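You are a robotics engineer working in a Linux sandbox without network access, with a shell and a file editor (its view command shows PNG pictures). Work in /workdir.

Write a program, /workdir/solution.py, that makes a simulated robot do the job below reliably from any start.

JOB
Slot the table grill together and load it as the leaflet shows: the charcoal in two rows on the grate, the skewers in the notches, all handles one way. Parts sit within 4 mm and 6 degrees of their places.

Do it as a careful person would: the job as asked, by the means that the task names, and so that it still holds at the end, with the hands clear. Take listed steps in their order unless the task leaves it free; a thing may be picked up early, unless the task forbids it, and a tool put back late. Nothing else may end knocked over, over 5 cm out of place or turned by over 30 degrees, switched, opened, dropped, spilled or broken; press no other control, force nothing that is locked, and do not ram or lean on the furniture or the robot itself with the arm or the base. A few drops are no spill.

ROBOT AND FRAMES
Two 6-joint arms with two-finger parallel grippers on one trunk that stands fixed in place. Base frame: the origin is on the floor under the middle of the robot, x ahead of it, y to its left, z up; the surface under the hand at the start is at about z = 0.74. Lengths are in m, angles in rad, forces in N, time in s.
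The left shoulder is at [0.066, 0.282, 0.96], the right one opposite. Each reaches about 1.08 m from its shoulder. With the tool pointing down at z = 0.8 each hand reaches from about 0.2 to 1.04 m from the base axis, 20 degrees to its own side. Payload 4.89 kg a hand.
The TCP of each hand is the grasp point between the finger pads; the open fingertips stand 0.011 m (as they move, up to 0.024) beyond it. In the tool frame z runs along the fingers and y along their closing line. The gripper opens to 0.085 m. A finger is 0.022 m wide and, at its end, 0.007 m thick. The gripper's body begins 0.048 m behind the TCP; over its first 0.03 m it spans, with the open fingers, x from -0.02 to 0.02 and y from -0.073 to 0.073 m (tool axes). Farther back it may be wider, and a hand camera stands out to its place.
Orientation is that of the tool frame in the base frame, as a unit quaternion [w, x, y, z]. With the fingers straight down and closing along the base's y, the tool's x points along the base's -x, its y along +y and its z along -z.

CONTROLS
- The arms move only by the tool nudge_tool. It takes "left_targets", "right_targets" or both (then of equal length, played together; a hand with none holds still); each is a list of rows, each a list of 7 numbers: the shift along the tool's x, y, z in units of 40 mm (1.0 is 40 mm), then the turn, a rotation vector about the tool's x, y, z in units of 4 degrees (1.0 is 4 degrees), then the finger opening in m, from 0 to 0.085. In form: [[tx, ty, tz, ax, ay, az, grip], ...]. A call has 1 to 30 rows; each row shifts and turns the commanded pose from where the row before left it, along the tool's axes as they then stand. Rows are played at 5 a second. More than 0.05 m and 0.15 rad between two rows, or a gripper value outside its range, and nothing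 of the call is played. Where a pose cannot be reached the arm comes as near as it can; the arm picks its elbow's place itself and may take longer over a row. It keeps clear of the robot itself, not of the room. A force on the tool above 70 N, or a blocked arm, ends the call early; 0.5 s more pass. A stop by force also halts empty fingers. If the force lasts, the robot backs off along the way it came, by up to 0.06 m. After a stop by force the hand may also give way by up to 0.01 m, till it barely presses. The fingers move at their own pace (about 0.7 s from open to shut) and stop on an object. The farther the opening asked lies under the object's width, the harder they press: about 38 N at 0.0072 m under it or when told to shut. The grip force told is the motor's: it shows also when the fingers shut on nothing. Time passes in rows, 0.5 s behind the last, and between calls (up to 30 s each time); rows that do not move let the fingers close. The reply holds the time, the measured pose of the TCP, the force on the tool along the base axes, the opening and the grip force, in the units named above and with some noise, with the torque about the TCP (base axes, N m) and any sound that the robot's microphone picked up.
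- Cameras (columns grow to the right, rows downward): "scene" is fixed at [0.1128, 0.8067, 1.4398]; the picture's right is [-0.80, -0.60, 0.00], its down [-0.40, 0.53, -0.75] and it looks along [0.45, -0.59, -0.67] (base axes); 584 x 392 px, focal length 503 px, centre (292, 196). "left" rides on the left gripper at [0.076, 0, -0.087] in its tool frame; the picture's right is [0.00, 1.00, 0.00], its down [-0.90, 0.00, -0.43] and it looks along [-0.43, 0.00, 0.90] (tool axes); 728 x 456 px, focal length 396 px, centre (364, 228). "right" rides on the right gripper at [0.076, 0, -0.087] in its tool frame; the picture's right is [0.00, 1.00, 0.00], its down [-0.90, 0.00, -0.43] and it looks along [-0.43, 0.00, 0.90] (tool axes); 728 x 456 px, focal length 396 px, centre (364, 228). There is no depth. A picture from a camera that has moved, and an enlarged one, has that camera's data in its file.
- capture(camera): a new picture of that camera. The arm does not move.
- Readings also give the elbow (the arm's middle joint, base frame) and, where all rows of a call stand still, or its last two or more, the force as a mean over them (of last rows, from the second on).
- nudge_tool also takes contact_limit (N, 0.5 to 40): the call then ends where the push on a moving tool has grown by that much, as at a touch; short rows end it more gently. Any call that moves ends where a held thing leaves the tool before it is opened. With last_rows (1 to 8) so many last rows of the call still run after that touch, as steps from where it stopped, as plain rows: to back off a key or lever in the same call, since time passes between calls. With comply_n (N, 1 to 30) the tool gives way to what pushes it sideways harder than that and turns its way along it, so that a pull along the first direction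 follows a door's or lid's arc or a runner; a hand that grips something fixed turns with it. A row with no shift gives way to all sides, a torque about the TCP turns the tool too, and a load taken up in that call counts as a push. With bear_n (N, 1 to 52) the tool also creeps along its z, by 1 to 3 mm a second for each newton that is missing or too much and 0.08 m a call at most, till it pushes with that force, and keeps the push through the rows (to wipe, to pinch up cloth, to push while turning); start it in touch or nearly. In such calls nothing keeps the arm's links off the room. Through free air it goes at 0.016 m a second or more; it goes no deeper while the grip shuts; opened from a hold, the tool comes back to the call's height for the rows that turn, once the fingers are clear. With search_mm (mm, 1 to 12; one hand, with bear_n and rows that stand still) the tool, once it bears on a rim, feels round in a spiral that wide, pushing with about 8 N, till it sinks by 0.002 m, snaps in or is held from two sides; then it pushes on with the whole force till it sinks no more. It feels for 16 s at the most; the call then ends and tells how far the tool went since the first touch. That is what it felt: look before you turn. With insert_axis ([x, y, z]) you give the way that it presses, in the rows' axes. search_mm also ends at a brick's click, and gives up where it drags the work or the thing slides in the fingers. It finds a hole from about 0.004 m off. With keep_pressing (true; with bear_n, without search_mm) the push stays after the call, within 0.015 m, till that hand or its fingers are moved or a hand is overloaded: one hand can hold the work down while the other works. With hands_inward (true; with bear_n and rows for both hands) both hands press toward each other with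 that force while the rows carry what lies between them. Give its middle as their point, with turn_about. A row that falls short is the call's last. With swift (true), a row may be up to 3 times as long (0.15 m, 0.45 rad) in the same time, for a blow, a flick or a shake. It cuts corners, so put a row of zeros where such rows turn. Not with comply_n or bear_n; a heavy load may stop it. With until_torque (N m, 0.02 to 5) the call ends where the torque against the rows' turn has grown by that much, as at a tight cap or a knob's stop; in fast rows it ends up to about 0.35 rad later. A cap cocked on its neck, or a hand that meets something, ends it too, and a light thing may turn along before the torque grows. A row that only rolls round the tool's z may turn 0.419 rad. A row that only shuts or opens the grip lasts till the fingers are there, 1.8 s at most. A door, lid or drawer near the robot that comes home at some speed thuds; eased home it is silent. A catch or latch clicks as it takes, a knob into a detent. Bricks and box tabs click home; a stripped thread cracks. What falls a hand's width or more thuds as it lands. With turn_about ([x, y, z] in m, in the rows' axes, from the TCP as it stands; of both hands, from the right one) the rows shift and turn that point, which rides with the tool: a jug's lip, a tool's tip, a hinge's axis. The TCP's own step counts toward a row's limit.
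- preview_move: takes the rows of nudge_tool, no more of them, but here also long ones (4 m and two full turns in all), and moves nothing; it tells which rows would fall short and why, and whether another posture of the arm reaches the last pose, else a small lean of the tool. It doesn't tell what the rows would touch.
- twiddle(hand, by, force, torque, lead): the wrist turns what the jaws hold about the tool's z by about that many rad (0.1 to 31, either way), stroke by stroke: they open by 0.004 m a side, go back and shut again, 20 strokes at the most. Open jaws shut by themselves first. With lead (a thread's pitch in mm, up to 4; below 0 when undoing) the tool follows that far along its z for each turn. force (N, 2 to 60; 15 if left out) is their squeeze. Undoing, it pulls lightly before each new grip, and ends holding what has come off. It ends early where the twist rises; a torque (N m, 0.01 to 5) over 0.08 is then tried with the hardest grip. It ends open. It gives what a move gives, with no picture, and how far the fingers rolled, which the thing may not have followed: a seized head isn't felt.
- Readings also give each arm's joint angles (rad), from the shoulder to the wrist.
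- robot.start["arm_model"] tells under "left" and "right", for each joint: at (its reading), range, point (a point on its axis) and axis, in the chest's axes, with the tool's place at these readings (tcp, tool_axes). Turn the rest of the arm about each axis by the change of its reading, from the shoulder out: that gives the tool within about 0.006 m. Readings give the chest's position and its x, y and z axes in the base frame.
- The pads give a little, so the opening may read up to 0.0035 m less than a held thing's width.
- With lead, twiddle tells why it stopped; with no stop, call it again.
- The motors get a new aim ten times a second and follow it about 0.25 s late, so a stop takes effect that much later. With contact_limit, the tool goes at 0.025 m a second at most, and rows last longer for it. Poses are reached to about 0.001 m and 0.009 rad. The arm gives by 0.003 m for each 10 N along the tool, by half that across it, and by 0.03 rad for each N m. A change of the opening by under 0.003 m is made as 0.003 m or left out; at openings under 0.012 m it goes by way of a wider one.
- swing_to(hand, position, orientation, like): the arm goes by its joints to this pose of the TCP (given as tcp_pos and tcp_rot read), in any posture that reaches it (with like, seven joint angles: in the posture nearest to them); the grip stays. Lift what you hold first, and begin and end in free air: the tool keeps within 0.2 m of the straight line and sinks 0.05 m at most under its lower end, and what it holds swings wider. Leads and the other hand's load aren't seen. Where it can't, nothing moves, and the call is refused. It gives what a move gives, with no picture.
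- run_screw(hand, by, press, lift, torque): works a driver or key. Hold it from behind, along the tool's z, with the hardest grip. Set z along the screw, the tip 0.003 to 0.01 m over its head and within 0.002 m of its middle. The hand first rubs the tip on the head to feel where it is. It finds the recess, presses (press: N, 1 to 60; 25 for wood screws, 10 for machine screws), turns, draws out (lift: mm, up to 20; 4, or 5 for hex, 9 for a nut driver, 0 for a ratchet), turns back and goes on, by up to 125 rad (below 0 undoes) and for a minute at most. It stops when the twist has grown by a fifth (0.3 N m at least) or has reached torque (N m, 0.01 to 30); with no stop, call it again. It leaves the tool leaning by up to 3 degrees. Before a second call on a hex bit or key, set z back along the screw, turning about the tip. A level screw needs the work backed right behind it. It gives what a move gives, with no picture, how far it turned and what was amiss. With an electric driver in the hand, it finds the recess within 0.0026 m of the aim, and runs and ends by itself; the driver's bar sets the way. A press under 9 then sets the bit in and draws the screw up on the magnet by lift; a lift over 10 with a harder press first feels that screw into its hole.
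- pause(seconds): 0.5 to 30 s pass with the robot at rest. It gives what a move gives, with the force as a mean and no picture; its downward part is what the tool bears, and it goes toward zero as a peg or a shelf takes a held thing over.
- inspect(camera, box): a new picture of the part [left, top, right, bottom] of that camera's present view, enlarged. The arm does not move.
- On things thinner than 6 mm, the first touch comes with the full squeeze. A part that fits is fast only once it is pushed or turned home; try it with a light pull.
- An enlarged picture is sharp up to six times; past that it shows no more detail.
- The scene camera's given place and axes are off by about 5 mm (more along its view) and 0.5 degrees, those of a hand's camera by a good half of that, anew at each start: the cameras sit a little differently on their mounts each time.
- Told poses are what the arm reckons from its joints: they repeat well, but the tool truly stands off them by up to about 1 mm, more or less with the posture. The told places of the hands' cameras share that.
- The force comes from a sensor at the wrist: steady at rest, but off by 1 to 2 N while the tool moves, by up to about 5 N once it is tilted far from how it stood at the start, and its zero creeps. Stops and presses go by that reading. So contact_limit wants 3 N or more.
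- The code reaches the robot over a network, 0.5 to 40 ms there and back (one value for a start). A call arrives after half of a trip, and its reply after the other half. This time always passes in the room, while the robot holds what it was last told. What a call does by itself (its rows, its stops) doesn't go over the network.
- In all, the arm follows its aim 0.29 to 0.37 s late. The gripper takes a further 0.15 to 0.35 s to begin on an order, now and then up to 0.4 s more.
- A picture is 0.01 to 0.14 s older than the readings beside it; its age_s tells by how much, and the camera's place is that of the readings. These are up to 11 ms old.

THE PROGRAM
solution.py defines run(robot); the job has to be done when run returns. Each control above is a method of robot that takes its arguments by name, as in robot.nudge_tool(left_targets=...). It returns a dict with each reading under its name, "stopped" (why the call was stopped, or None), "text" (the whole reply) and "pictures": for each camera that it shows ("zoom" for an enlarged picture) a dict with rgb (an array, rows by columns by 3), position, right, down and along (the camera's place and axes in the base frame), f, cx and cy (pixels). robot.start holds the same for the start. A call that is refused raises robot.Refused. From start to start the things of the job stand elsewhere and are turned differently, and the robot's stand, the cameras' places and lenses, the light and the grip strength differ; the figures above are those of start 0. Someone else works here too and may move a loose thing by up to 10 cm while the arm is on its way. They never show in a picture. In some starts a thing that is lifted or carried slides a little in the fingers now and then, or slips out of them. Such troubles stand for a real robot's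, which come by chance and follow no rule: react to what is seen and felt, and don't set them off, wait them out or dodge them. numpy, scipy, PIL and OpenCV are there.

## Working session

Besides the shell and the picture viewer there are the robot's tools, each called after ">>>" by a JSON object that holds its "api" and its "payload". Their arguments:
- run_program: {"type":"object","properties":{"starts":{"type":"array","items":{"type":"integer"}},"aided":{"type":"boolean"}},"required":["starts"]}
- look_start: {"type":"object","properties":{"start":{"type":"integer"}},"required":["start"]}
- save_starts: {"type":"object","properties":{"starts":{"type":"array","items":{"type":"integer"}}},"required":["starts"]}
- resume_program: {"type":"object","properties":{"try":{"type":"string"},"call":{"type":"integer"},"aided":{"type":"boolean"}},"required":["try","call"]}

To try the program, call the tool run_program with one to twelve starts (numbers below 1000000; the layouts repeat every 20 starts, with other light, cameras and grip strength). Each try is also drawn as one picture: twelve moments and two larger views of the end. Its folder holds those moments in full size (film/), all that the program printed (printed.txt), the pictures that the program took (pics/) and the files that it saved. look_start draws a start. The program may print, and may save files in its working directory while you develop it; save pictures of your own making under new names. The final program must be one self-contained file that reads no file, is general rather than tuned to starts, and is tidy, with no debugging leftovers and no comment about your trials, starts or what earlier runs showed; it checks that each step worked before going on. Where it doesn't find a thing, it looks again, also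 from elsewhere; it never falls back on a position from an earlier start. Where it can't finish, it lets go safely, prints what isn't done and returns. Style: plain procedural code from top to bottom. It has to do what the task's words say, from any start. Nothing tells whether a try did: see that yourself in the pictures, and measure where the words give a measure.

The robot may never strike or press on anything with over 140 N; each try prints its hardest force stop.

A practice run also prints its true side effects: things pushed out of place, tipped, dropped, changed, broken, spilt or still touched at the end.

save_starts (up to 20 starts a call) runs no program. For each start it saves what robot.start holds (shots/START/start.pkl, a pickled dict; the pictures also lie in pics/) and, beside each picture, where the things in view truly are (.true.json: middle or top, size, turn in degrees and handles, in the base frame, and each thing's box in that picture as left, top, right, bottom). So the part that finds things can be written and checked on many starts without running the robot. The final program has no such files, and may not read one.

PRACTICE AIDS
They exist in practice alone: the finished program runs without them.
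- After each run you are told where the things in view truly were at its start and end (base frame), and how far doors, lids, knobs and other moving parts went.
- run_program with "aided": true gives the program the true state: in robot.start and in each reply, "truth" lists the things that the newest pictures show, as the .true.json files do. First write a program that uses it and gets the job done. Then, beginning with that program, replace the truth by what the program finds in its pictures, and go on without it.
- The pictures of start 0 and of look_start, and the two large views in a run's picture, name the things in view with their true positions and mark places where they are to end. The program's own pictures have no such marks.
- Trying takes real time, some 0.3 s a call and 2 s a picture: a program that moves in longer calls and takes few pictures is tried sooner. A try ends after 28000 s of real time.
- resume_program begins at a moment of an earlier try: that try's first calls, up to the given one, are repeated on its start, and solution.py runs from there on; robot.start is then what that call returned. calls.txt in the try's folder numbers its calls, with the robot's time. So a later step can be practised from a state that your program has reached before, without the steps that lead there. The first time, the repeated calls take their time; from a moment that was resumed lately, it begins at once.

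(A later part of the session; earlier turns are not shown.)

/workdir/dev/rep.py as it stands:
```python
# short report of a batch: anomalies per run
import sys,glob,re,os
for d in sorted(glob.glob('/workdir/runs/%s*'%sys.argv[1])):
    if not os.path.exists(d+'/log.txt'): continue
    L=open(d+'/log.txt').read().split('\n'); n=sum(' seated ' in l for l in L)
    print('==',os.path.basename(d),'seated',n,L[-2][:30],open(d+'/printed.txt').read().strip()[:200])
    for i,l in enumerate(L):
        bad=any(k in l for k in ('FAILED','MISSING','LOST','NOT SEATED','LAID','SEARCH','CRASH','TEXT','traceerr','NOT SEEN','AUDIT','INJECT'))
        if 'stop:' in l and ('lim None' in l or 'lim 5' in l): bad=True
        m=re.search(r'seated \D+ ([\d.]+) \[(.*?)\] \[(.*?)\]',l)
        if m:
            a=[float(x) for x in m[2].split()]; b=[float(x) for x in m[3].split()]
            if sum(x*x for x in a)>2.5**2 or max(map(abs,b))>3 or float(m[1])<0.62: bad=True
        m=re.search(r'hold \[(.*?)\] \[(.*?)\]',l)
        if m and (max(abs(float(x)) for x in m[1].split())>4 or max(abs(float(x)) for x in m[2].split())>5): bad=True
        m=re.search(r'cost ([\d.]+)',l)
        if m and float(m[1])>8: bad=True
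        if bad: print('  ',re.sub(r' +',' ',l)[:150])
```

>>> {"api": "run_program", "payload": {"starts": [221,223,226,229,231,234,235,237,240,245], "aided": true}}

```text
start 221: the program ran to its end; ended at 960 s after 510 calls; force stops 0; side effects: none; picture: runs/019_start221/film.png
truly, at the start (base frame, m): grill base middle [0.609, -0.013, 0.753], turned -92.0 degrees; green end plate middle [0.648, 0.285, 0.794], turned -90.0 degrees; notched side plate middle [0.716, 0.285, 0.789], turned -90.0 degrees; green end plate middle [0.614, 0.285, 0.794], turned -90.0 degrees; notched side plate middle [0.682, 0.285, 0.789], turned -90.0 degrees; ash pan middle [0.547, 0.285, 0.758], turned -90.0 degrees; fire grate middle [0.444, 0.285, 0.771], turned -90.0 degrees; charcoal cube middle [0.373, -0.024, 0.752], turned -37.0 degrees; charcoal cube middle [0.424, 0.008, 0.756], turned -88.0 degrees; charcoal cube middle [0.424, -0.048, 0.756], turned -92.0 degrees; charcoal cube middle [0.389, -0.232, 0.752], turned 149.0 degrees; charcoal cube middle [0.422, 0.08, 0.756], turned -163.0 degrees; charcoal cube middle [0.474, 0.008, 0.756], turned -93.0 degrees; charcoal cube middle [0.474, -0.048, 0.756], turned -86.0 degrees; charcoal cube middle [0.474, -0.104, 0.756], turned -90.0 degrees; beef skewer middle [0.565, -0.215, 0.76], turned -90.0 degrees
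truly, at the end (base frame, m): grill base middle [0.609, -0.013, 0.753], turned -92.0 degrees; green end plate middle [0.605, -0.125, 0.792], turned 178.0 degrees; notched side plate middle [0.559, -0.011, 0.807], turned -92.0 degrees; green end plate middle [0.613, 0.099, 0.792], turned 178.0 degrees; notched side plate middle [0.659, -0.015, 0.807], turned -92.0 degrees; ash pan middle [0.609, -0.013, 0.76], turned -92.0 degrees; fire grate middle [0.609, -0.013, 0.777], turned -92.0 degrees; charcoal cube middle [0.589, -0.075, 0.788], turned -2.0 degrees; charcoal cube middle [0.627, -0.036, 0.788], turned -92.0 degrees; charcoal cube middle [0.625, -0.078, 0.788], turned -3.0 degrees; charcoal cube middle [0.592, 0.009, 0.788], turned 178.0 degrees; charcoal cube middle [0.594, 0.052, 0.788], turned -175.0 degrees; charcoal cube middle [0.627, 0.009, 0.788], turned -92.0 degrees; charcoal cube middle [0.629, 0.051, 0.788], turned -2.0 degrees; charcoal cube middle [0.591, -0.033, 0.788], turned -93.0 degrees; beef skewer middle [0.588, 0.077, 0.835], turned -92.0 degrees

start 223: the program ran to its end; ended at 1100 s after 613 calls; force stops 0; side effects: none; picture: runs/019_start223/film.png
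truly, at the start (base frame, m): grill base middle [0.611, -0.016, 0.753], turned -85.0 degrees; green end plate middle [0.645, 0.29, 0.794], turned -88.0 degrees; notched side plate middle [0.713, 0.292, 0.789], turned -88.0 degrees; green end plate middle [0.611, 0.288, 0.794], turned -88.0 degrees; notched side plate middle [0.679, 0.291, 0.789], turned -88.0 degrees; ash pan middle [0.544, 0.286, 0.758], turned -88.0 degrees; fire grate middle [0.428, 0.327, 0.771], turned 94.0 degrees; charcoal cube middle [0.438, 0.117, 0.752], turned 2.0 degrees; charcoal cube middle [0.427, 0.007, 0.756], turned -89.0 degrees; charcoal cube middle [0.426, -0.049, 0.756], turned -93.0 degrees; charcoal cube middle [0.425, -0.105, 0.756], turned -86.0 degrees; charcoal cube middle [0.478, 0.062, 0.756], turned -90.0 degrees; charcoal cube middle [0.477, 0.006, 0.756], turned -94.0 degrees; charcoal cube middle [0.476, -0.05, 0.756], turned -87.0 degrees; charcoal cube middle [0.389, -0.179, 0.752], turned 88.0 degrees; beef skewer middle [0.566, -0.215, 0.76], turned -90.0 degrees
truly, at the end (base frame, m): grill base middle [0.611, -0.016, 0.753], turned -85.0 degrees; green end plate middle [0.602, 0.096, 0.792], turned 5.0 degrees; notched side plate middle [0.662, -0.012, 0.807], turned -85.0 degrees; green end plate middle [0.621, -0.127, 0.792], turned 5.0 degrees; notched side plate middle [0.562, -0.02, 0.807], turned -85.0 degrees; ash pan middle [0.611, -0.016, 0.76], turned -86.0 degrees; fire grate middle [0.611, -0.016, 0.777], turned 95.0 degrees; charcoal cube middle [0.588, 0.046, 0.788], turned 5.0 degrees; charcoal cube middle [0.635, -0.078, 0.788], turned -176.0 degrees; charcoal cube middle [0.599, -0.08, 0.788], turned -86.0 degrees; charcoal cube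 middle [0.626, 0.008, 0.788], turned -85.0 degrees; charcoal cube middle [0.595, -0.038, 0.788], turned -85.0 degrees; charcoal cube middle [0.624, 0.05, 0.788], turned -176.0 degrees; charcoal cube middle [0.592, 0.005, 0.788], turned 4.0 degrees; charcoal cube middle [0.63, -0.036, 0.788], turned 95.0 degrees; beef skewer middle [0.579, 0.072, 0.835], turned -86.0 degrees

start 226: the program ran to its end; ended at 990 s after 552 calls; force stops 0; side effects: none; picture: runs/019_start226/film.png
truly, at the start (base frame, m): grill base middle [0.609, -0.02, 0.753], turned -90.0 degrees; green end plate middle [0.648, 0.285, 0.794], turned -90.0 degrees; notched side plate middle [0.716, 0.285, 0.789], turned -90.0 degrees; green end plate middle [0.614, 0.285, 0.794], turned -90.0 degrees; notched side plate middle [0.682, 0.285, 0.789], turned -90.0 degrees; ash pan middle [0.547, 0.285, 0.758], turned -90.0 degrees; fire grate middle [0.444, 0.285, 0.771], turned -90.0 degrees; charcoal cube middle [0.453, 0.089, 0.756], turned -79.0 degrees; charcoal cube middle [0.424, 0.02, 0.756], turned -92.0 degrees; charcoal cube middle [0.42, -0.036, 0.756], turned -96.0 degrees; charcoal cube middle [0.368, -0.225, 0.752], turned -111.0 degrees; charcoal cube middle [0.746, 0.028, 0.752], turned -2.0 degrees; charcoal cube middle [0.474, 0.016, 0.756], turned -97.0 degrees; charcoal cube middle [0.47, -0.039, 0.756], turned -90.0 degrees; charcoal cube middle [0.384, -0.152, 0.752], turned -84.0 degrees; beef skewer middle [0.566, -0.215, 0.76], turned -90.0 degrees
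truly, at the end (base frame, m): grill base middle [0.609, -0.02, 0.753], turned -90.0 degrees; green end plate middle [0.608, 0.092, 0.792], turned 0.0 degrees; notched side plate middle [0.559, -0.02, 0.807], turned -90.0 degrees; green end plate middle [0.609, -0.132, 0.792], turned 0.0 degrees; notched side plate middle [0.659, -0.02, 0.807], turned -90.0 degrees; ash pan middle [0.609, -0.02, 0.76], turned 90.0 degrees; fire grate middle [0.608, -0.02, 0.777], turned -90.0 degrees; charcoal cube middle [0.628, -0.041, 0.788], turned -90.0 degrees; charcoal cube middle [0.627, 0.044, 0.788], turned -179.0 degrees; charcoal cube middle [0.627, -0.085, 0.788], turned 0.0 degrees; charcoal cube middle [0.592, 0.002, 0.788], turned -90.0 degrees; charcoal cube middle [0.591, -0.041, 0.788], turned 0.0 degrees; charcoal cube middle [0.626, 0.002, 0.788], turned -90.0 degrees; charcoal cube middle [0.59, 0.045, 0.788], turned -179.0 degrees; charcoal cube middle [0.592, -0.083, 0.788], turned -90.0 degrees; beef skewer middle [0.585, 0.07, 0.835], turned -90.0 degrees

start 229: the program ran to its end; ended at 683 s after 395 calls; force stops 0; side effects: none; picture: runs/019_start229/film.png
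truly, at the start (base frame, m): grill base middle [0.61, -0.017, 0.753], turned -92.0 degrees; green end plate middle [0.648, 0.285, 0.794], turned -90.0 degrees; notched side plate middle [0.716, 0.285, 0.789], turned -90.0 degrees; green end plate middle [0.614, 0.285, 0.794], turned -90.0 degrees; notched side plate middle [0.682, 0.285, 0.789], turned -90.0 degrees; ash pan middle [0.547, 0.285, 0.758], turned -90.0 degrees; fire grate middle [0.444, 0.285, 0.771], turned -90.0 degrees; charcoal cube middle [0.376, -0.129, 0.752], turned -161.0 degrees; charcoal cube middle [0.424, 0.008, 0.756], turned -88.0 degrees; charcoal cube middle [0.424, -0.048, 0.756], turned -92.0 degrees; charcoal cube middle [0.373, -0.035, 0.752], turned -70.0 degrees; charcoal cube middle [0.736, 0.001, 0.752], turned 38.0 degrees; charcoal cube middle [0.474, 0.008, 0.756], turned -93.0 degrees; charcoal cube middle [0.474, -0.048, 0.756], turned -86.0 degrees; charcoal cube middle [0.388, -0.182, 0.752], turned 180.0 degrees; beef skewer middle [0.562, -0.219, 0.76], turned -89.0 degrees
truly, at the end (base frame, m): grill base middle [0.61, -0.017, 0.753], turned -92.0 degrees; green end plate middle [0.613, 0.094, 0.793], turned -2.0 degrees; notched side plate middle [0.716, 0.285, 0.789], turned -90.0 degrees; green end plate middle [0.605, -0.129, 0.793], turned -2.0 degrees; notched side plate middle [0.682, 0.285, 0.789], turned -90.0 degrees; ash pan middle [0.61, -0.017, 0.76], turned 88.0 degrees; fire grate middle [0.611, -0.015, 0.777], turned 89.0 degrees; charcoal cube middle [0.594, 0.046, 0.788], turned 178.0 degrees; charcoal cube middle [0.548, -0.031, 0.762], turned -92.0 degrees; charcoal cube middle [0.59, -0.081, 0.788], turned -92.0 degrees; charcoal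 cube middle [0.631, 0.046, 0.788], turned -2.0 degrees; charcoal cube middle [0.628, 0.004, 0.788], turned -92.0 degrees; beef skewer middle [0.562, -0.219, 0.76], turned -89.0 degrees; beef skewer middle [0.676, -0.315, 0.756], turned 180.0 degrees; beef skewer middle [0.563, -0.307, 0.76], turned -89.0 degrees; beef skewer middle [0.565, -0.351, 0.76], turned -89.0 degrees
Stopped: no loose cube is to be seen. Not done: cube, side plate, side plate, skewer, skewer, skewer, skewer, skewer, skewer

start 231: the program ran to its end; ended at 669 s after 389 calls; force stops 0; side effects: none; picture: runs/019_start231/film.png
truly, at the start (base frame, m): grill base middle [0.762, -0.033, 0.753], turned -89.0 degrees; green end plate middle [0.798, 0.285, 0.794], turned -90.0 degrees; notched side plate middle [0.866, 0.285, 0.789], turned -90.0 degrees; green end plate middle [0.764, 0.285, 0.794], turned -90.0 degrees; notched side plate middle [0.832, 0.285, 0.789], turned -90.0 degrees; ash pan middle [0.697, 0.285, 0.758], turned -90.0 degrees; fire grate middle [0.594, 0.285, 0.771], turned -90.0 degrees; charcoal cube middle [0.573, 0.118, 0.752], turned -177.0 degrees; charcoal cube middle [0.576, -0.002, 0.756], turned -85.0 degrees; charcoal cube middle [0.58, -0.058, 0.756], turned -89.0 degrees; charcoal cube middle [0.54, -0.187, 0.752], turned 140.0 degrees; charcoal cube middle [0.526, 0.129, 0.752], turned 177.0 degrees; charcoal cube middle [0.626, 0.001, 0.756], turned -90.0 degrees; charcoal cube middle [0.63, -0.055, 0.756], turned -83.0 degrees; charcoal cube middle [0.605, -0.099, 0.756], turned -15.0 degrees; beef skewer middle [0.715, -0.215, 0.76], turned -90.0 degrees
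truly, at the end (base frame, m): grill base middle [0.762, -0.033, 0.753], turned -89.0 degrees; green end plate middle [0.762, -0.145, 0.793], turned 1.0 degrees; notched side plate middle [0.866, 0.285, 0.789], turned -90.0 degrees; green end plate middle [0.76, 0.079, 0.793], turned -179.0 degrees; notched side plate middle [0.832, 0.285, 0.789], turned -90.0 degrees; ash pan middle [0.762, -0.033, 0.76], turned 90.0 degrees; fire grate middle [0.761, -0.032, 0.777], turned 90.0 degrees; charcoal cube middle [0.78, -0.098, 0.788], turned 90.0 degrees; charcoal cube middle [0.744, -0.096, 0.788], turned -90.0 degrees; charcoal cube middle [0.779, 0.031, 0.788], turned -180.0 degrees; charcoal cube middle [0.743, -0.055, 0.788], turned -180.0 degrees; charcoal cube middle [0.565, 0.071, 0.76], turned -153.0 degrees; charcoal cube middle [0.78, -0.011, 0.788], turned -89.0 degrees; charcoal cube middle [0.78, -0.055, 0.788], turned -90.0 degrees; charcoal cube middle [0.743, 0.03, 0.788], turned 0.0 degrees; beef skewer middle [0.715, -0.215, 0.76], turned -90.0 degrees
Stopped: no loose cube is to be seen. Not done: cube, side plate, side plate, skewer, skewer, skewer, skewer, skewer, skewer

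start 234: the program ran to its end; ended at 1001 s after 536 calls; force stops 0; side effects: none; picture: runs/019_start234/film.png
truly, at the start (base frame, m): grill base middle [0.602, -0.026, 0.753], turned -87.0 degrees; green end plate middle [0.648, 0.285, 0.794], turned -90.0 degrees; notched side plate middle [0.716, 0.285, 0.789], turned -90.0 degrees; green end plate middle [0.614, 0.285, 0.794], turned -90.0 degrees; notched side plate middle [0.682, 0.285, 0.789], turned -90.0 degrees; ash pan middle [0.547, 0.285, 0.758], turned -90.0 degrees; fire grate middle [0.444, 0.285, 0.771], turned -90.0 degrees; charcoal cube middle [0.424, 0.064, 0.756], turned -95.0 degrees; charcoal cube middle [0.424, 0.008, 0.756], turned -88.0 degrees; charcoal cube middle [0.424, -0.048, 0.756], turned -92.0 degrees; charcoal cube middle [0.447, -0.096, 0.756], turned 35.0 degrees; charcoal cube middle [0.377, 0.089, 0.752], turned -179.0 degrees; charcoal cube middle [0.474, 0.008, 0.756], turned -93.0 degrees; charcoal cube middle [0.474, -0.048, 0.756], turned -86.0 degrees; charcoal cube middle [0.421, 0.114, 0.752], turned -176.0 degrees; beef skewer middle [0.566, -0.215, 0.76], turned -90.0 degrees
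truly, at the end (base frame, m): grill base middle [0.602, -0.026, 0.753], turned -87.0 degrees; green end plate middle [0.609, -0.138, 0.792], turned 3.0 degrees; notched side plate middle [0.653, -0.023, 0.807], turned -86.0 degrees; green end plate middle [0.595, 0.085, 0.792], turned 3.0 degrees; notched side plate middle [0.553, -0.029, 0.807], turned -86.0 degrees; ash pan middle [0.603, -0.026, 0.76], turned -87.0 degrees; fire grate middle [0.603, -0.026, 0.777], turned -86.0 degrees; charcoal cube middle [0.584, -0.049, 0.788], turned -87.0 degrees; charcoal cube middle [0.621, -0.047, 0.788], turned -87.0 degrees; charcoal cube middle [0.586, -0.09, 0.788], turned -87.0 degrees; charcoal cube middle [0.579, 0.037, 0.788], turned 5.0 degrees; charcoal cube middle [0.624, -0.09, 0.788], turned 92.0 degrees; charcoal cube middle [0.616, 0.038, 0.788], turned -177.0 degrees; charcoal cube middle [0.617, -0.003, 0.788], turned -86.0 degrees; charcoal cube middle [0.583, -0.005, 0.788], turned -176.0 degrees; beef skewer middle [0.579, -0.082, 0.835], turned -87.0 degrees

start 235: the program ran to its end; ended at 659 s after 375 calls; force stops 0; side effects: none; picture: runs/019_start235/film.png
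truly, at the start (base frame, m): grill base middle [0.619, 0.022, 0.753], turned -93.0 degrees; green end plate middle [0.648, 0.335, 0.794], turned -90.0 degrees; notched side plate middle [0.716, 0.335, 0.789], turned -90.0 degrees; green end plate middle [0.614, 0.335, 0.794], turned -90.0 degrees; notched side plate middle [0.682, 0.335, 0.789], turned -90.0 degrees; ash pan middle [0.547, 0.335, 0.758], turned -90.0 degrees; fire grate middle [0.418, 0.248, 0.767], turned 81.0 degrees; charcoal cube middle [0.369, -0.064, 0.752], turned 90.0 degrees; charcoal cube middle [0.424, 0.058, 0.756], turned -88.0 degrees; charcoal cube middle [0.424, 0.002, 0.756], turned -92.0 degrees; charcoal cube middle [0.424, -0.054, 0.756], turned -85.0 degrees; charcoal cube middle [0.448, 0.111, 0.756], turned 94.0 degrees; charcoal cube middle [0.474, 0.058, 0.756], turned -93.0 degrees; charcoal cube middle [0.474, 0.002, 0.756], turned -86.0 degrees; charcoal cube middle [0.47, -0.043, 0.756], turned 83.0 degrees; beef skewer middle [0.565, -0.165, 0.76], turned -90.0 degrees
truly, at the end (base frame, m): grill base middle [0.619, 0.022, 0.753], turned -93.0 degrees; green end plate middle [0.624, 0.133, 0.793], turned -3.0 degrees; notched side plate middle [0.716, 0.335, 0.789], turned -90.0 degrees; green end plate middle [0.613, -0.09, 0.793], turned -3.0 degrees; notched side plate middle [0.682, 0.335, 0.789], turned -90.0 degrees; ash pan middle [0.619, 0.022, 0.76], turned 87.0 degrees; fire grate middle [0.62, 0.022, 0.777], turned 87.0 degrees; charcoal cube middle [0.638, 0.042, 0.788], turned 87.0 degrees; charcoal cube middle [0.64, 0.084, 0.788], turned -2.0 degrees; charcoal cube middle [0.636, 0.0, 0.788], turned -93.0 degrees; charcoal cube middle [0.528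, -0.06, 0.758], turned -42.0 degrees; charcoal cube middle [0.633, -0.043, 0.788], turned 177.0 degrees; charcoal cube middle [0.598, -0.04, 0.788], turned -93.0 degrees; charcoal cube middle [0.6, 0.001, 0.788], turned -92.0 degrees; charcoal cube middle [0.604, 0.086, 0.788], turned -3.0 degrees; beef skewer middle [0.565, -0.165, 0.76], turned -90.0 degrees
Stopped: no loose cube is to be seen. Not done: cube, side plate, side plate, skewer, skewer, skewer, skewer, skewer, skewer

start 237: the program ran to its end; ended at 985 s after 530 calls; force stops 0; side effects: none; picture: runs/019_start237/film.png
truly, at the start (base frame, m): grill base middle [0.719, 0.038, 0.753], turned -88.0 degrees; green end plate middle [0.748, 0.335, 0.794], turned -90.0 degrees; notched side plate middle [0.816, 0.335, 0.789], turned -90.0 degrees; green end plate middle [0.714, 0.335, 0.794], turned -90.0 degrees; notched side plate middle [0.782, 0.335, 0.789], turned -90.0 degrees; ash pan middle [0.647, 0.335, 0.758], turned -90.0 degrees; fire grate middle [0.544, 0.335, 0.771], turned -90.0 degrees; charcoal cube middle [0.47, 0.03, 0.752], turned -177.0 degrees; charcoal cube middle [0.524, 0.058, 0.756], turned -88.0 degrees; charcoal cube middle [0.524, 0.002, 0.756], turned -92.0 degrees; charcoal cube middle [0.524, -0.054, 0.756], turned -85.0 degrees; charcoal cube middle [0.475, -0.024, 0.752], turned 30.0 degrees; charcoal cube middle [0.574, 0.058, 0.756], turned -93.0 degrees; charcoal cube middle [0.574, 0.002, 0.756], turned -86.0 degrees; charcoal cube middle [0.479, -0.232, 0.752], turned -15.0 degrees; beef skewer middle [0.683, -0.153, 0.76], turned -91.0 degrees
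truly, at the end (base frame, m): grill base middle [0.719, 0.038, 0.753], turned -88.0 degrees; green end plate middle [0.724, -0.074, 0.792], turned 2.0 degrees; notched side plate middle [0.769, 0.04, 0.807], turned -87.0 degrees; green end plate middle [0.714, 0.15, 0.792], turned 2.0 degrees; notched side plate middle [0.669, 0.036, 0.807], turned -87.0 degrees; ash pan middle [0.719, 0.039, 0.76], turned 93.0 degrees; fire grate middle [0.72, 0.038, 0.777], turned -88.0 degrees; charcoal cube middle [0.734, 0.103, 0.788], turned 94.0 degrees; charcoal cube middle [0.74, -0.026, 0.788], turned -177.0 degrees; charcoal cube middle [0.738, 0.017, 0.788], turned -87.0 degrees; charcoal cube middle [0.737, 0.061, 0.788], turned -87.0 degrees; charcoal cube middle [0.704, -0.026, 0.788], turned 2.0 degrees; charcoal cube middle [0.7, 0.101, 0.788], turned -178.0 degrees; charcoal cube middle [0.702, 0.016, 0.788], turned -87.0 degrees; charcoal cube middle [0.701, 0.059, 0.788], turned 2.0 degrees; beef skewer middle [0.691, 0.127, 0.835], turned -87.0 degrees

start 240: the program ran to its end; ended at 1068 s after 570 calls; force stops 0; side effects: none; picture: runs/019_start240/film.png
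truly, at the start (base frame, m): grill base middle [0.601, 0.127, 0.753], turned -87.0 degrees; green end plate middle [0.64, 0.44, 0.794], turned -91.0 degrees; notched side plate middle [0.708, 0.439, 0.789], turned -91.0 degrees; green end plate middle [0.606, 0.441, 0.794], turned -91.0 degrees; notched side plate middle [0.674, 0.439, 0.789], turned -91.0 degrees; ash pan middle [0.539, 0.442, 0.758], turned -91.0 degrees; fire grate middle [0.436, 0.444, 0.771], turned -91.0 degrees; charcoal cube middle [0.451, 0.267, 0.752], turned -69.0 degrees; charcoal cube middle [0.424, 0.158, 0.756], turned -88.0 degrees; charcoal cube middle [0.424, 0.102, 0.756], turned -92.0 degrees; charcoal cube middle [0.382, -0.124, 0.752], turned 117.0 degrees; charcoal cube middle [0.373, 0.215, 0.752], turned -129.0 degrees; charcoal cube middle [0.474, 0.158, 0.756], turned -93.0 degrees; charcoal cube middle [0.474, 0.102, 0.756], turned -86.0 degrees; charcoal cube middle [0.371, 0.047, 0.752], turned 161.0 degrees; beef skewer middle [0.588, -0.063, 0.76], turned -93.0 degrees
truly, at the end (base frame, m): grill base middle [0.601, 0.127, 0.753], turned -87.0 degrees; green end plate middle [0.595, 0.239, 0.792], turned -177.0 degrees; notched side plate middle [0.551, 0.125, 0.807], turned 93.0 degrees; green end plate middle [0.606, 0.015, 0.792], turned -177.0 degrees; notched side plate middle [0.651, 0.129, 0.807], turned 93.0 degrees; ash pan middle [0.6, 0.127, 0.76], turned -87.0 degrees; fire grate middle [0.601, 0.127, 0.777], turned 93.0 degrees; charcoal cube middle [0.579, 0.191, 0.788], turned -87.0 degrees; charcoal cube middle [0.615, 0.192, 0.788], turned 93.0 degrees; charcoal cube middle [0.586, 0.063, 0.788], turned 92.0 degrees; charcoal cube middle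 [0.584, 0.106, 0.788], turned -87.0 degrees; charcoal cube middle [0.622, 0.064, 0.788], turned -177.0 degrees; charcoal cube middle [0.582, 0.149, 0.788], turned -177.0 degrees; beef skewer middle [0.573, 0.18, 0.835], turned -88.0 degrees; beef skewer middle [0.579, 0.072, 0.835], turned -87.0 degrees; beef skewer middle [0.571, 0.216, 0.835], turned -87.0 degrees

start 245: the program ran to its end; ended at 978 s after 542 calls; force stops 0; side effects: none; picture: runs/019_start245/film.png
truly, at the start (base frame, m): grill base middle [0.765, 0.086, 0.753], turned -88.0 degrees; green end plate middle [0.798, 0.385, 0.794], turned -90.0 degrees; notched side plate middle [0.866, 0.385, 0.789], turned -90.0 degrees; green end plate middle [0.764, 0.385, 0.794], turned -90.0 degrees; notched side plate middle [0.832, 0.385, 0.789], turned -90.0 degrees; ash pan middle [0.697, 0.385, 0.758], turned -90.0 degrees; fire grate middle [0.594, 0.385, 0.771], turned -90.0 degrees; charcoal cube middle [0.569, -0.012, 0.756], turned 37.0 degrees; charcoal cube middle [0.576, 0.108, 0.756], turned -89.0 degrees; charcoal cube middle [0.575, 0.052, 0.756], turned -93.0 degrees; charcoal cube middle [0.525, 0.111, 0.752], turned -46.0 degrees; charcoal cube middle [0.527, 0.216, 0.752], turned 93.0 degrees; charcoal cube middle [0.626, 0.108, 0.756], turned -94.0 degrees; charcoal cube middle [0.625, 0.052, 0.756], turned -87.0 degrees; charcoal cube middle [0.625, -0.004, 0.756], turned -91.0 degrees; beef skewer middle [0.725, -0.115, 0.76], turned -93.0 degrees
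truly, at the end (base frame, m): grill base middle [0.765, 0.086, 0.753], turned -88.0 degrees; green end plate middle [0.761, 0.198, 0.792], turned -178.0 degrees; notched side plate middle [0.716, 0.083, 0.807], turned 92.0 degrees; green end plate middle [0.769, -0.026, 0.792], turned -178.0 degrees; notched side plate middle [0.816, 0.088, 0.807], turned 92.0 degrees; ash pan middle [0.764, 0.085, 0.76], turned 92.0 degrees; fire grate middle [0.765, 0.085, 0.777], turned 92.0 degrees; charcoal cube middle [0.747, 0.107, 0.788], turned 2.0 degrees; charcoal cube middle [0.785, 0.022, 0.788], turned -178.0 degrees; charcoal cube middle [0.783, 0.064, 0.788], turned -88.0 degrees; charcoal cube middle [0.748, 0.064, 0.788], turned -89.0 degrees; charcoal cube middle [0.749, 0.021, 0.788], turned 92.0 degrees; charcoal cube middle [0.781, 0.151, 0.788], turned -177.0 degrees; charcoal cube middle [0.782, 0.108, 0.788], turned -88.0 degrees; charcoal cube middle [0.745, 0.149, 0.788], turned -87.0 degrees; beef skewer middle [0.738, 0.138, 0.835], turned -88.0 degrees
```

```bash
cd /workdir && ls && wc -l src/*.py && cat dev/build.sh && python dev/rep.py 019 | head -120
```

```text
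__pycache__
dev
pics
runs
shots
snap
solution.py
src
start0
tmp
   12 src/00_head.py
   56 src/10_geometry.py
  141 src/20_shapes.py
  240 src/30_fitting.py
  117 src/40_finding.py
  107 src/50_moving.py
  207 src/60_looking.py
  246 src/70_handling.py
   98 src/80_job.py
 1224 total
#!/bin/bash
cd /workdir; cat src/*.py > solution.py; [ "$1" = clean ] || cat dev/trace.py >> solution.py; python -m py_compile solution.py && wc -l solution.py
== 019_start221 seated 20  960 p145 END cpu 101 mem 221 
    130 p028 INJECT plan {3: 'lift', 4: 'top', 9: 'cruise', 12: 'lift', 15: 'lift', 16: 'cruise'}
    174 p034 hold [ 0.2 -0. 5.1] [ 0. -0.1 0. ] err [ 0.2 -0.2 -0.7] ty0.1 tt0
    243 p043 INJECT lift grate [443 284 787.9 y-0.4 t0.8]
    248 p043 LOST grate [443 284 788.0 y-0.4 t0.8] from [443 284 748.2 y-0.3 t0.8] w 0.0
    251 p043 pick FAILED left cost 10.6 [444 285 774.5 y89.7 t0.5] hold [-0 -0 27.5 y90.0 t0.0] open 85 w 84.8 
    273 p045 pick ok left cost 10.6 [443 284 774.5 y88.9 t0.4] hold [-0 -0 27.5 y90.0 t0.0] open 85 w 72.1 err [ 0.4 -0.5 -0.4] ty0.0 tt0
    311 p050 INJECT top cube [474 -104 923.7 y-90.7 t0.0]
    311 p050 TEXT ['heard: thud']
    315 p050 LOST cube [474 -104 923.6 y-90.7 t0.0] from [474 -105 742.8 y-90.7 t0.0] w 0.0
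    318 p050 pick FAILED left cost 4.5 [474 -105 780.6 y-0.3 t0.0] hold [-0 -0 37.0 y90.0 t0.0] open 40 w 40.0 
    472 p072 pick ok left cost 8.2 [371 -25 782.8 y-37.3 t0.0] hold [-0 0 41.0 y-0.0 t0.0] open 40 w 24.8 err [-0.6 -0.9 -0.5] ty-1.7 tt0
    508 p077 INJECT cruise cube [593 51 919.7 y-2.5 t0.3]
    508 p077 TEXT ['heard: thud']
    514 p077 LOST cube [593 52 808.2 y-2.2 t0.1] from [421 80 743.9 y16.4 t0.2] w 0.0
    518 p079 seated cube 0.82 [ 0.2 -0.5 -0. ] [0. 0. 4.8] err [-0.6 -1.2 0.5] ty-2.5 tt0
    608 p091 INJECT lift side plate [682 284 792.0 y-0.2 t0.4]
    611 p091 LOST side plate [682 284 792.4 y-0.2 t0.5] from [682 284 751.6 y-0.2 t0.1] w 0.0
    614 p091 pick FAILED left cost 3.1 [682 284 825.6 y89.7 t0.2] hold [-0 -0 74.0 y90.0 t0.0] open 22 w 21.9 
    753 p111 INJECT lift skewer [590 -259 799.3 y0.1 t0.6]
    758 p111 LOST skewer [590 -259 799.4 y0.1 t0.6] from [590 -259 759.7 y0.1 t0.5] w 8.4
    761 p111 pick FAILED right cost 0.1 [490 -258 773.4 y-0.7 t0.9] hold [-98 0 15.0 y-0.0 t0.0] open 24 w 24.3 
    828 p122 INJECT cruise skewer [610 5 945.3 y-2.1 t0.3]
    834 p122 LOST skewer [609 5 868.0 y-1.9 t0.4] from [590 -303 760.6 y0.1 t0.3] w 8.4
== 019_start223 seated 20 1100 p188 END cpu 135 mem 237 
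    129 p028 INJECT plan {3: 'lift', 4: 'top', 9: 'cruise', 12: 'lift', 15: 'lift', 16: 'cruise'}
    238 p043 INJECT lift grate [428 328 787.5 y4.3 t0.2]
    243 p043 LOST grate [429 328 787.4 y4.3 t0.2] from [428 328 748.3 y3.9 t0.2] w 0.0
    246 p043 pick FAILED left cost 10.5 [429 328 775.2 y-85.8 t0.3] hold [0 0 27.5 y-90.0 t0.0] open 85 w 85.2 
    268 p045 pick ok left cost 10.5 [429 328 774.7 y-86.2 t0.1] hold [0 0 27.5 y-90.0 t0.0] open 85 w 72.0 err [ 0.2 1.1 -0.7] ty-0.1 tt0
    303 p050 INJECT top cube [478 62 923.0 y90.8 t0.0]
    303 p050 TEXT ['heard: thud']
    307 p050 LOST cube [478 62 922.9 y90.8 t0.0] from [478 63 743.7 y90.8 t0.0] w 0.0
    310 p050 pick FAILED left cost 4.5 [478 63 779.4 y0.3 t0.0] hold [0 0 37.0 y-90.0 t0.0] open 40 w 40.0 
    502 p077 INJECT cruise cube [588 47 918.3 y4.4 t0.4]
    502 p077 TEXT ['heard: thud']
    508 p077 LOST cube [587 46 807.8 y4.9 t0.3] from [477 -50 742.3 y4.0 t0.0] w 0.0
    512 p079 NOT SEATED cube nothing there
    578 p090 look right cube MISSING [518 53 742.5 y5.8 t0.0]
    585 p093 SEARCH cube 0 [('[514 52 742.1 y0.9 t0.0]', 0.7)]
    588 p094 look right cube MISSING [514 52 742.1 y0.9 t0.0]
    626 p110 SEARCH cube 1 [('[518 53 742.8 y5.3 t0.0]', 0.71)]
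    640 p112 pick FAILED left cost 3.1 [520 54 784.9 y-86.9 t0.0] hold [-0 0 41.0 y-0.0 t0.0] open 40 w 40.4 
    650 p114 pick FAILED left cost 2.0 [519 53 781.9 y-86.3 t0.0] hold [-0 0 37.0 y-0.0 t0.0] open 40 w 40.4 
    659 p116 pick FAILED left cost 1.6 [519 54 782.7 y-85.8 t0.0] hold [-0 0 37.0 y-0.0 t0.0] open 40 w 40.4 
    669 p118 pick FAILED left cost 1.6 [519 53 783.4 y-86.5 t0.0] hold [-0 0 37.0 y-0.0 t0.0] open 40 w 40.0 
    678 p120 pick FAILED left cost 1.6 [518 53 784.3 y-85.9 t0.0] hold [-0 0 37.0 y-0.0 t0.0] open 40 w 40.4 
    688 p122 pick FAILED left cost 1.6 [518 54 784.9 y-86.4 t0.0] hold [-0 0 37.0 y-0.0 t0.0] open 40 w 40.4 
    715 p127 NOT SEATED cube 0.86 [-10. 0.3 -0.3] [0. 0. 3.] err [0.4 1.2 0.2] ty-0.4 tt180
    764 p134 INJECT lift side plate [713 293 791.3 y1.9 t0.1]
    768 p134 LOST side plate [713 292 791.1 y1.9 t0.0] from [713 293 751.3 y1.9 t0.1] w 0.0
    771 p134 pick FAILED left cost 3.0 [713 293 825.6 y-87.9 t0.3] hold [0 0 74.0 y-90.0 t0.0] open 22 w 22.0 
    904 p154 INJECT lift skewer [589 -259 800.5 y0.1 t0.0]
    908 p154 LOST skewer [589 -259 800.5 y0.1 t0.0] from [590 -259 760.1 y0.1 t0.1] w 8.4
    911 p154 pick FAILED right cost 0.1 [493 -259 775.2 y0.1 t0.1] hold [-98 0 15.0 y-0.0 t0.0] open 24 w 24.4 
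    975 p165 INJECT cruise skewer [608 2 944.4 y4.7 t0.2]
    981 p165 LOST skewer [610 2 867.6 y4.7 t0.2] from [590 -434 760.2 y0.1 t0.3] w 8.4
    985 p167 seated skewer 0.75 [-2.7 0.1 -0.9] [-0. 0.7 0.2] err ?
== 019_start226 seated 20  990 p157 END cpu 119 mem 222 
    123 p028 INJECT plan {3: 'lift', 4: 'top', 9: 'cruise', 12: 'lift', 15: 'lift', 16: 'cruise'}
    234 p043 INJECT lift grate [444 286 787.6 y-0.0 t0.3]
    239 p043 LOST grate [444 286 787.5 y-0.0 t0.3] from [444 285 747.0 y-0.0 t0.4] w 0.0
    242 p043 pick FAILED left cost 10.6 [443 285 774.5 y-89.9 t0.1] hold [0 0 27.5 y-90.0 t0.0] open 85 w 85.3 
    264 p045 pick ok left cost 10.6 [445 286 774.6 y-89.9 t0.1] hold [0 0 27.5 y-90.0 t0.0] open 85 w 71.9 err [-0.1 -0.3 0.2] ty0.2 tt0
    298 p050 INJECT top cube [424 20 922.8 y-91.9 t0.0]
    298 p050 TEXT ['heard: thud']
    303 p050 LOST cube [424 20 922.7 y-91.9 t0.0] from [424 19 743.6 y-91.9 t0.0] w 0.0
    306 p050 pick FAILED left cost 4.6 [424 20 780.1 y-2.3 t0.0] hold [-0 -0 37.0 y90.0 t0.0] open 40 w 40.0 
    495 p077 INJECT cruise cube [590 45 917.1 y0.0 t0.4]
    495 p077 TEXT ['heard: thud']
    501 p077 LOST cube [589 45 808.3 y0.3 t0.3] from [468 -38 744.5 y0.5 t0.1] w 0.0
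    504 p079 NOT SEATED cube 0.85 [-12.8 12.1 1.2] [0. 0. 0.8] err [-1.5 0.4 1.7] ty-0.2 tt0
    529 p081 pick ok right cost 11.5 [577 52 818.8 y93.4 t12.0] hold [-5 0 41.7 y-0.0 t12.0] open 40 w 24.9 err [-1.1 -0.4 2. ] ty-0.7 tt0
    624 p096 INJECT lift side plate [682 284 792.1 y0.1 t0.4]
    627 p096 LOST side plate [682 286 791.6 y0.1 t0.5] from [682 285 751.9 y0.1 t0.4] w 0.0
    630 p096 pick FAILED left cost 3.1 [682 285 825.2 y-89.9 t0.2] hold [0 0 74.0 y-90.0 t0.0] open 22 w 22.0 
    762 p116 INJECT lift skewer [589 -302 799.7 y-0.0 t0.3]
    765 p116 LOST skewer [589 -302 799.8 y-0.0 t0.3] from [590 -302 760.1 y-0.0 t0.6] w 8.1
    768 p116 pick FAILED right cost 0.0 [492 -302 775.4 y0.2 t0.4] hold [-98 0 15.0 y-0.0 t0.0] open 24 w 24.1 
    830 p127 INJECT cruise skewer [607 -0 944.1 y0.5 t0.3]
    835 p127 LOST skewer [607 -1 867.5 y-0.1 t0.3] from [590 -345 759.4 y-0.0 t0.7] w 7.5
    839 p129 NOT SEATED skewer 0.70 [-3.7 0. -1.2] [ 0. -0. -0.3] err ?
== 019_start229 seated 11  683 p128 END cpu 88 mem 235 Stopped: no loose cube is to be seen. Not done: cube, side plate, side plate, skewer, skewer, skewer, skewer, skewer, skewer
    125 p028 INJECT plan {2: 'lift', 3: 'hover', 7: 'midway', 11: 'hover', 16: 'midway', 19: 'droop'}
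    168 p034 hold [-0.4 0. 7.7] [ 0. -0.2 0. ] err [ 0.2 0.7 -0.7] ty-0.1 tt0
    198 p038 INJECT lift ash pan [548 285 787.4 y-179.7 t1.9]
    202 p038 LOST ash pan [548 285 787.0 y-179.7 t2.0] from [547 285 747.9 y-179.8 t1.2] w 0.0
    205 p038 pick FAILED left cost 3.1 [590 285 777.9 y-89.8 t0.3] hold [-42 -0 31.0 y90.0 t0.0] open 20 w 20.1 
    232 p041 hold [ 0. -0. 9.1] [0. 0. 0.] err [ 1. -0.8 -2.3] ty-0.1 tt2
    265 p045 pick ok left cost 10.6 [445 285 774.5 y-89.8 t0.6] hold [-0 -0 27.5 y90.0 t0.0] open 85 w 71.9 err [0.2 0.2 0.3] ty0.3 tt0
    273 p045 INJECT hover grate [611 -16 783.4 y-1.5 t0.2]
    277 p045 LOST grate [611 -16 783.5 y-1.5 t0.2] from [444 285 748.3 y-179.7 t0.2] w 0.0
    284 p047 NOT SEATED grate 0.55 [-2.4 2.2 -0.4] [ 0.3 -0. -0.7] err [ 0.2 -0.1 -0.4] ty0.8 tt0
    304 p049 pick ok left cost 17.8 [608 -17 779.8 y87.7 t0.7] hold [-0 -0 27.5 y90.0 t0.0] open 85 w 71.9 err [-0.8 -2.5 -0.9] ty0.6 tt0
    319 p052 seated grate 0.57 [ 0.3 2.6 -0.4] [0.2 0. 1. ] err [-0. 0.2 -0.4] ty0.3 tt0
    445 p069 INJECT midway cube [506 -28 922.9 y-1.7 t0.2]
    445 p069 TEXT ['heard: thud']
    452 p069 LOST cube [629 4 807.6 y-1.7 t0.2] from [423 -48 744.0 y-1.7 t0.2] w 0.0
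    456 p071 NOT SEATED cube nothing there
    590 p094 SEARCH cube 0 []
    628 p110 SEARCH cube 1 []
    668 p126 SEARCH cube 2 []
    678 p128 NOT SEATED cube nothing there
== 019_start231 seated 11  669 p127 END cpu 92 mem 235 Stopped: no loose cube is to be seen. Not done: cube, side plate, side plate, skewer, skewer, skewer, skewer, skewer, skewer
    122 p028 INJECT plan {2: 'lift', 3: 'hover', 7: 'midway', 11: 'hover', 16: 'midway', 19: 'droop'}
    129 p029 hold [ 2.6 -0. 6.2] [ 0. -2.7 0. ] err [ 0.4 -0.7 4.1] ty0.3 tt1
    194 p038 INJECT lift ash pan [696 284 786.6 y-179.8 t0.7]
    198 p038 LOST ash pan [697 284 787.0 y-179.8 t0.7] from [696 284 747.9 y-179.9 t0.4] w 0.0
    201 p038 pick FAILED left cost 3.1 [738 284 778.0 y89.7 t0.4] hold [-42 0 31.0 y-90.0 t0.0] open 20 w 20.0 
    261 p045 pick ok left cost 10.6 [594 285 774.7 y89.7 t0.4] hold [0 0 27.5 y-90.0 t0.0] open 85 w 72.0 err [-1.1 -0.3 0.3] ty-0.1 tt0
    269 p045 INJECT hover grate [762 -33 784.1 y0.6 t0.3]
    274 p045 LOST grate [762 -33 783.7 y0.2 t0.2] from [593 285 748.3 y179.9 t1.0] w 0.0
    334 p054 LOST cube [525 128 739.9 y86.0 t0.3] from [525 128 739.9 y86.0 t0.3] w 0.0
    336 p054 pick FAILED left cost 4.6 [525 128 779.4 y-3.2 t0.0] hold [0 0 37.0 y-90.0 t0.0] open 40 w 40.0 
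    342 p055 look left cube MISSING [525 128 742.0 y86.0 t0.0]
    424 p067 INJECT midway cube [644 66 923.5 y-9.1 t0.4]
    424 p067 TEXT ['heard: thud']
    431 p067 LOST cube [778 -13 807.8 y0.0 t0.2] from [555 119 740.0 y-9.1 t0.2] w 0.0
    434 p069 NOT SEATED cube nothing there
    454 p072 hold [-0.6 0. 5.5] [0. 0. 0.] err [-0.8 -0.7 -0.6] ty-0.5 tt0Exception ignored on flushing sys.stdout:
BrokenPipeError: [Errno 32] Broken pipe
```

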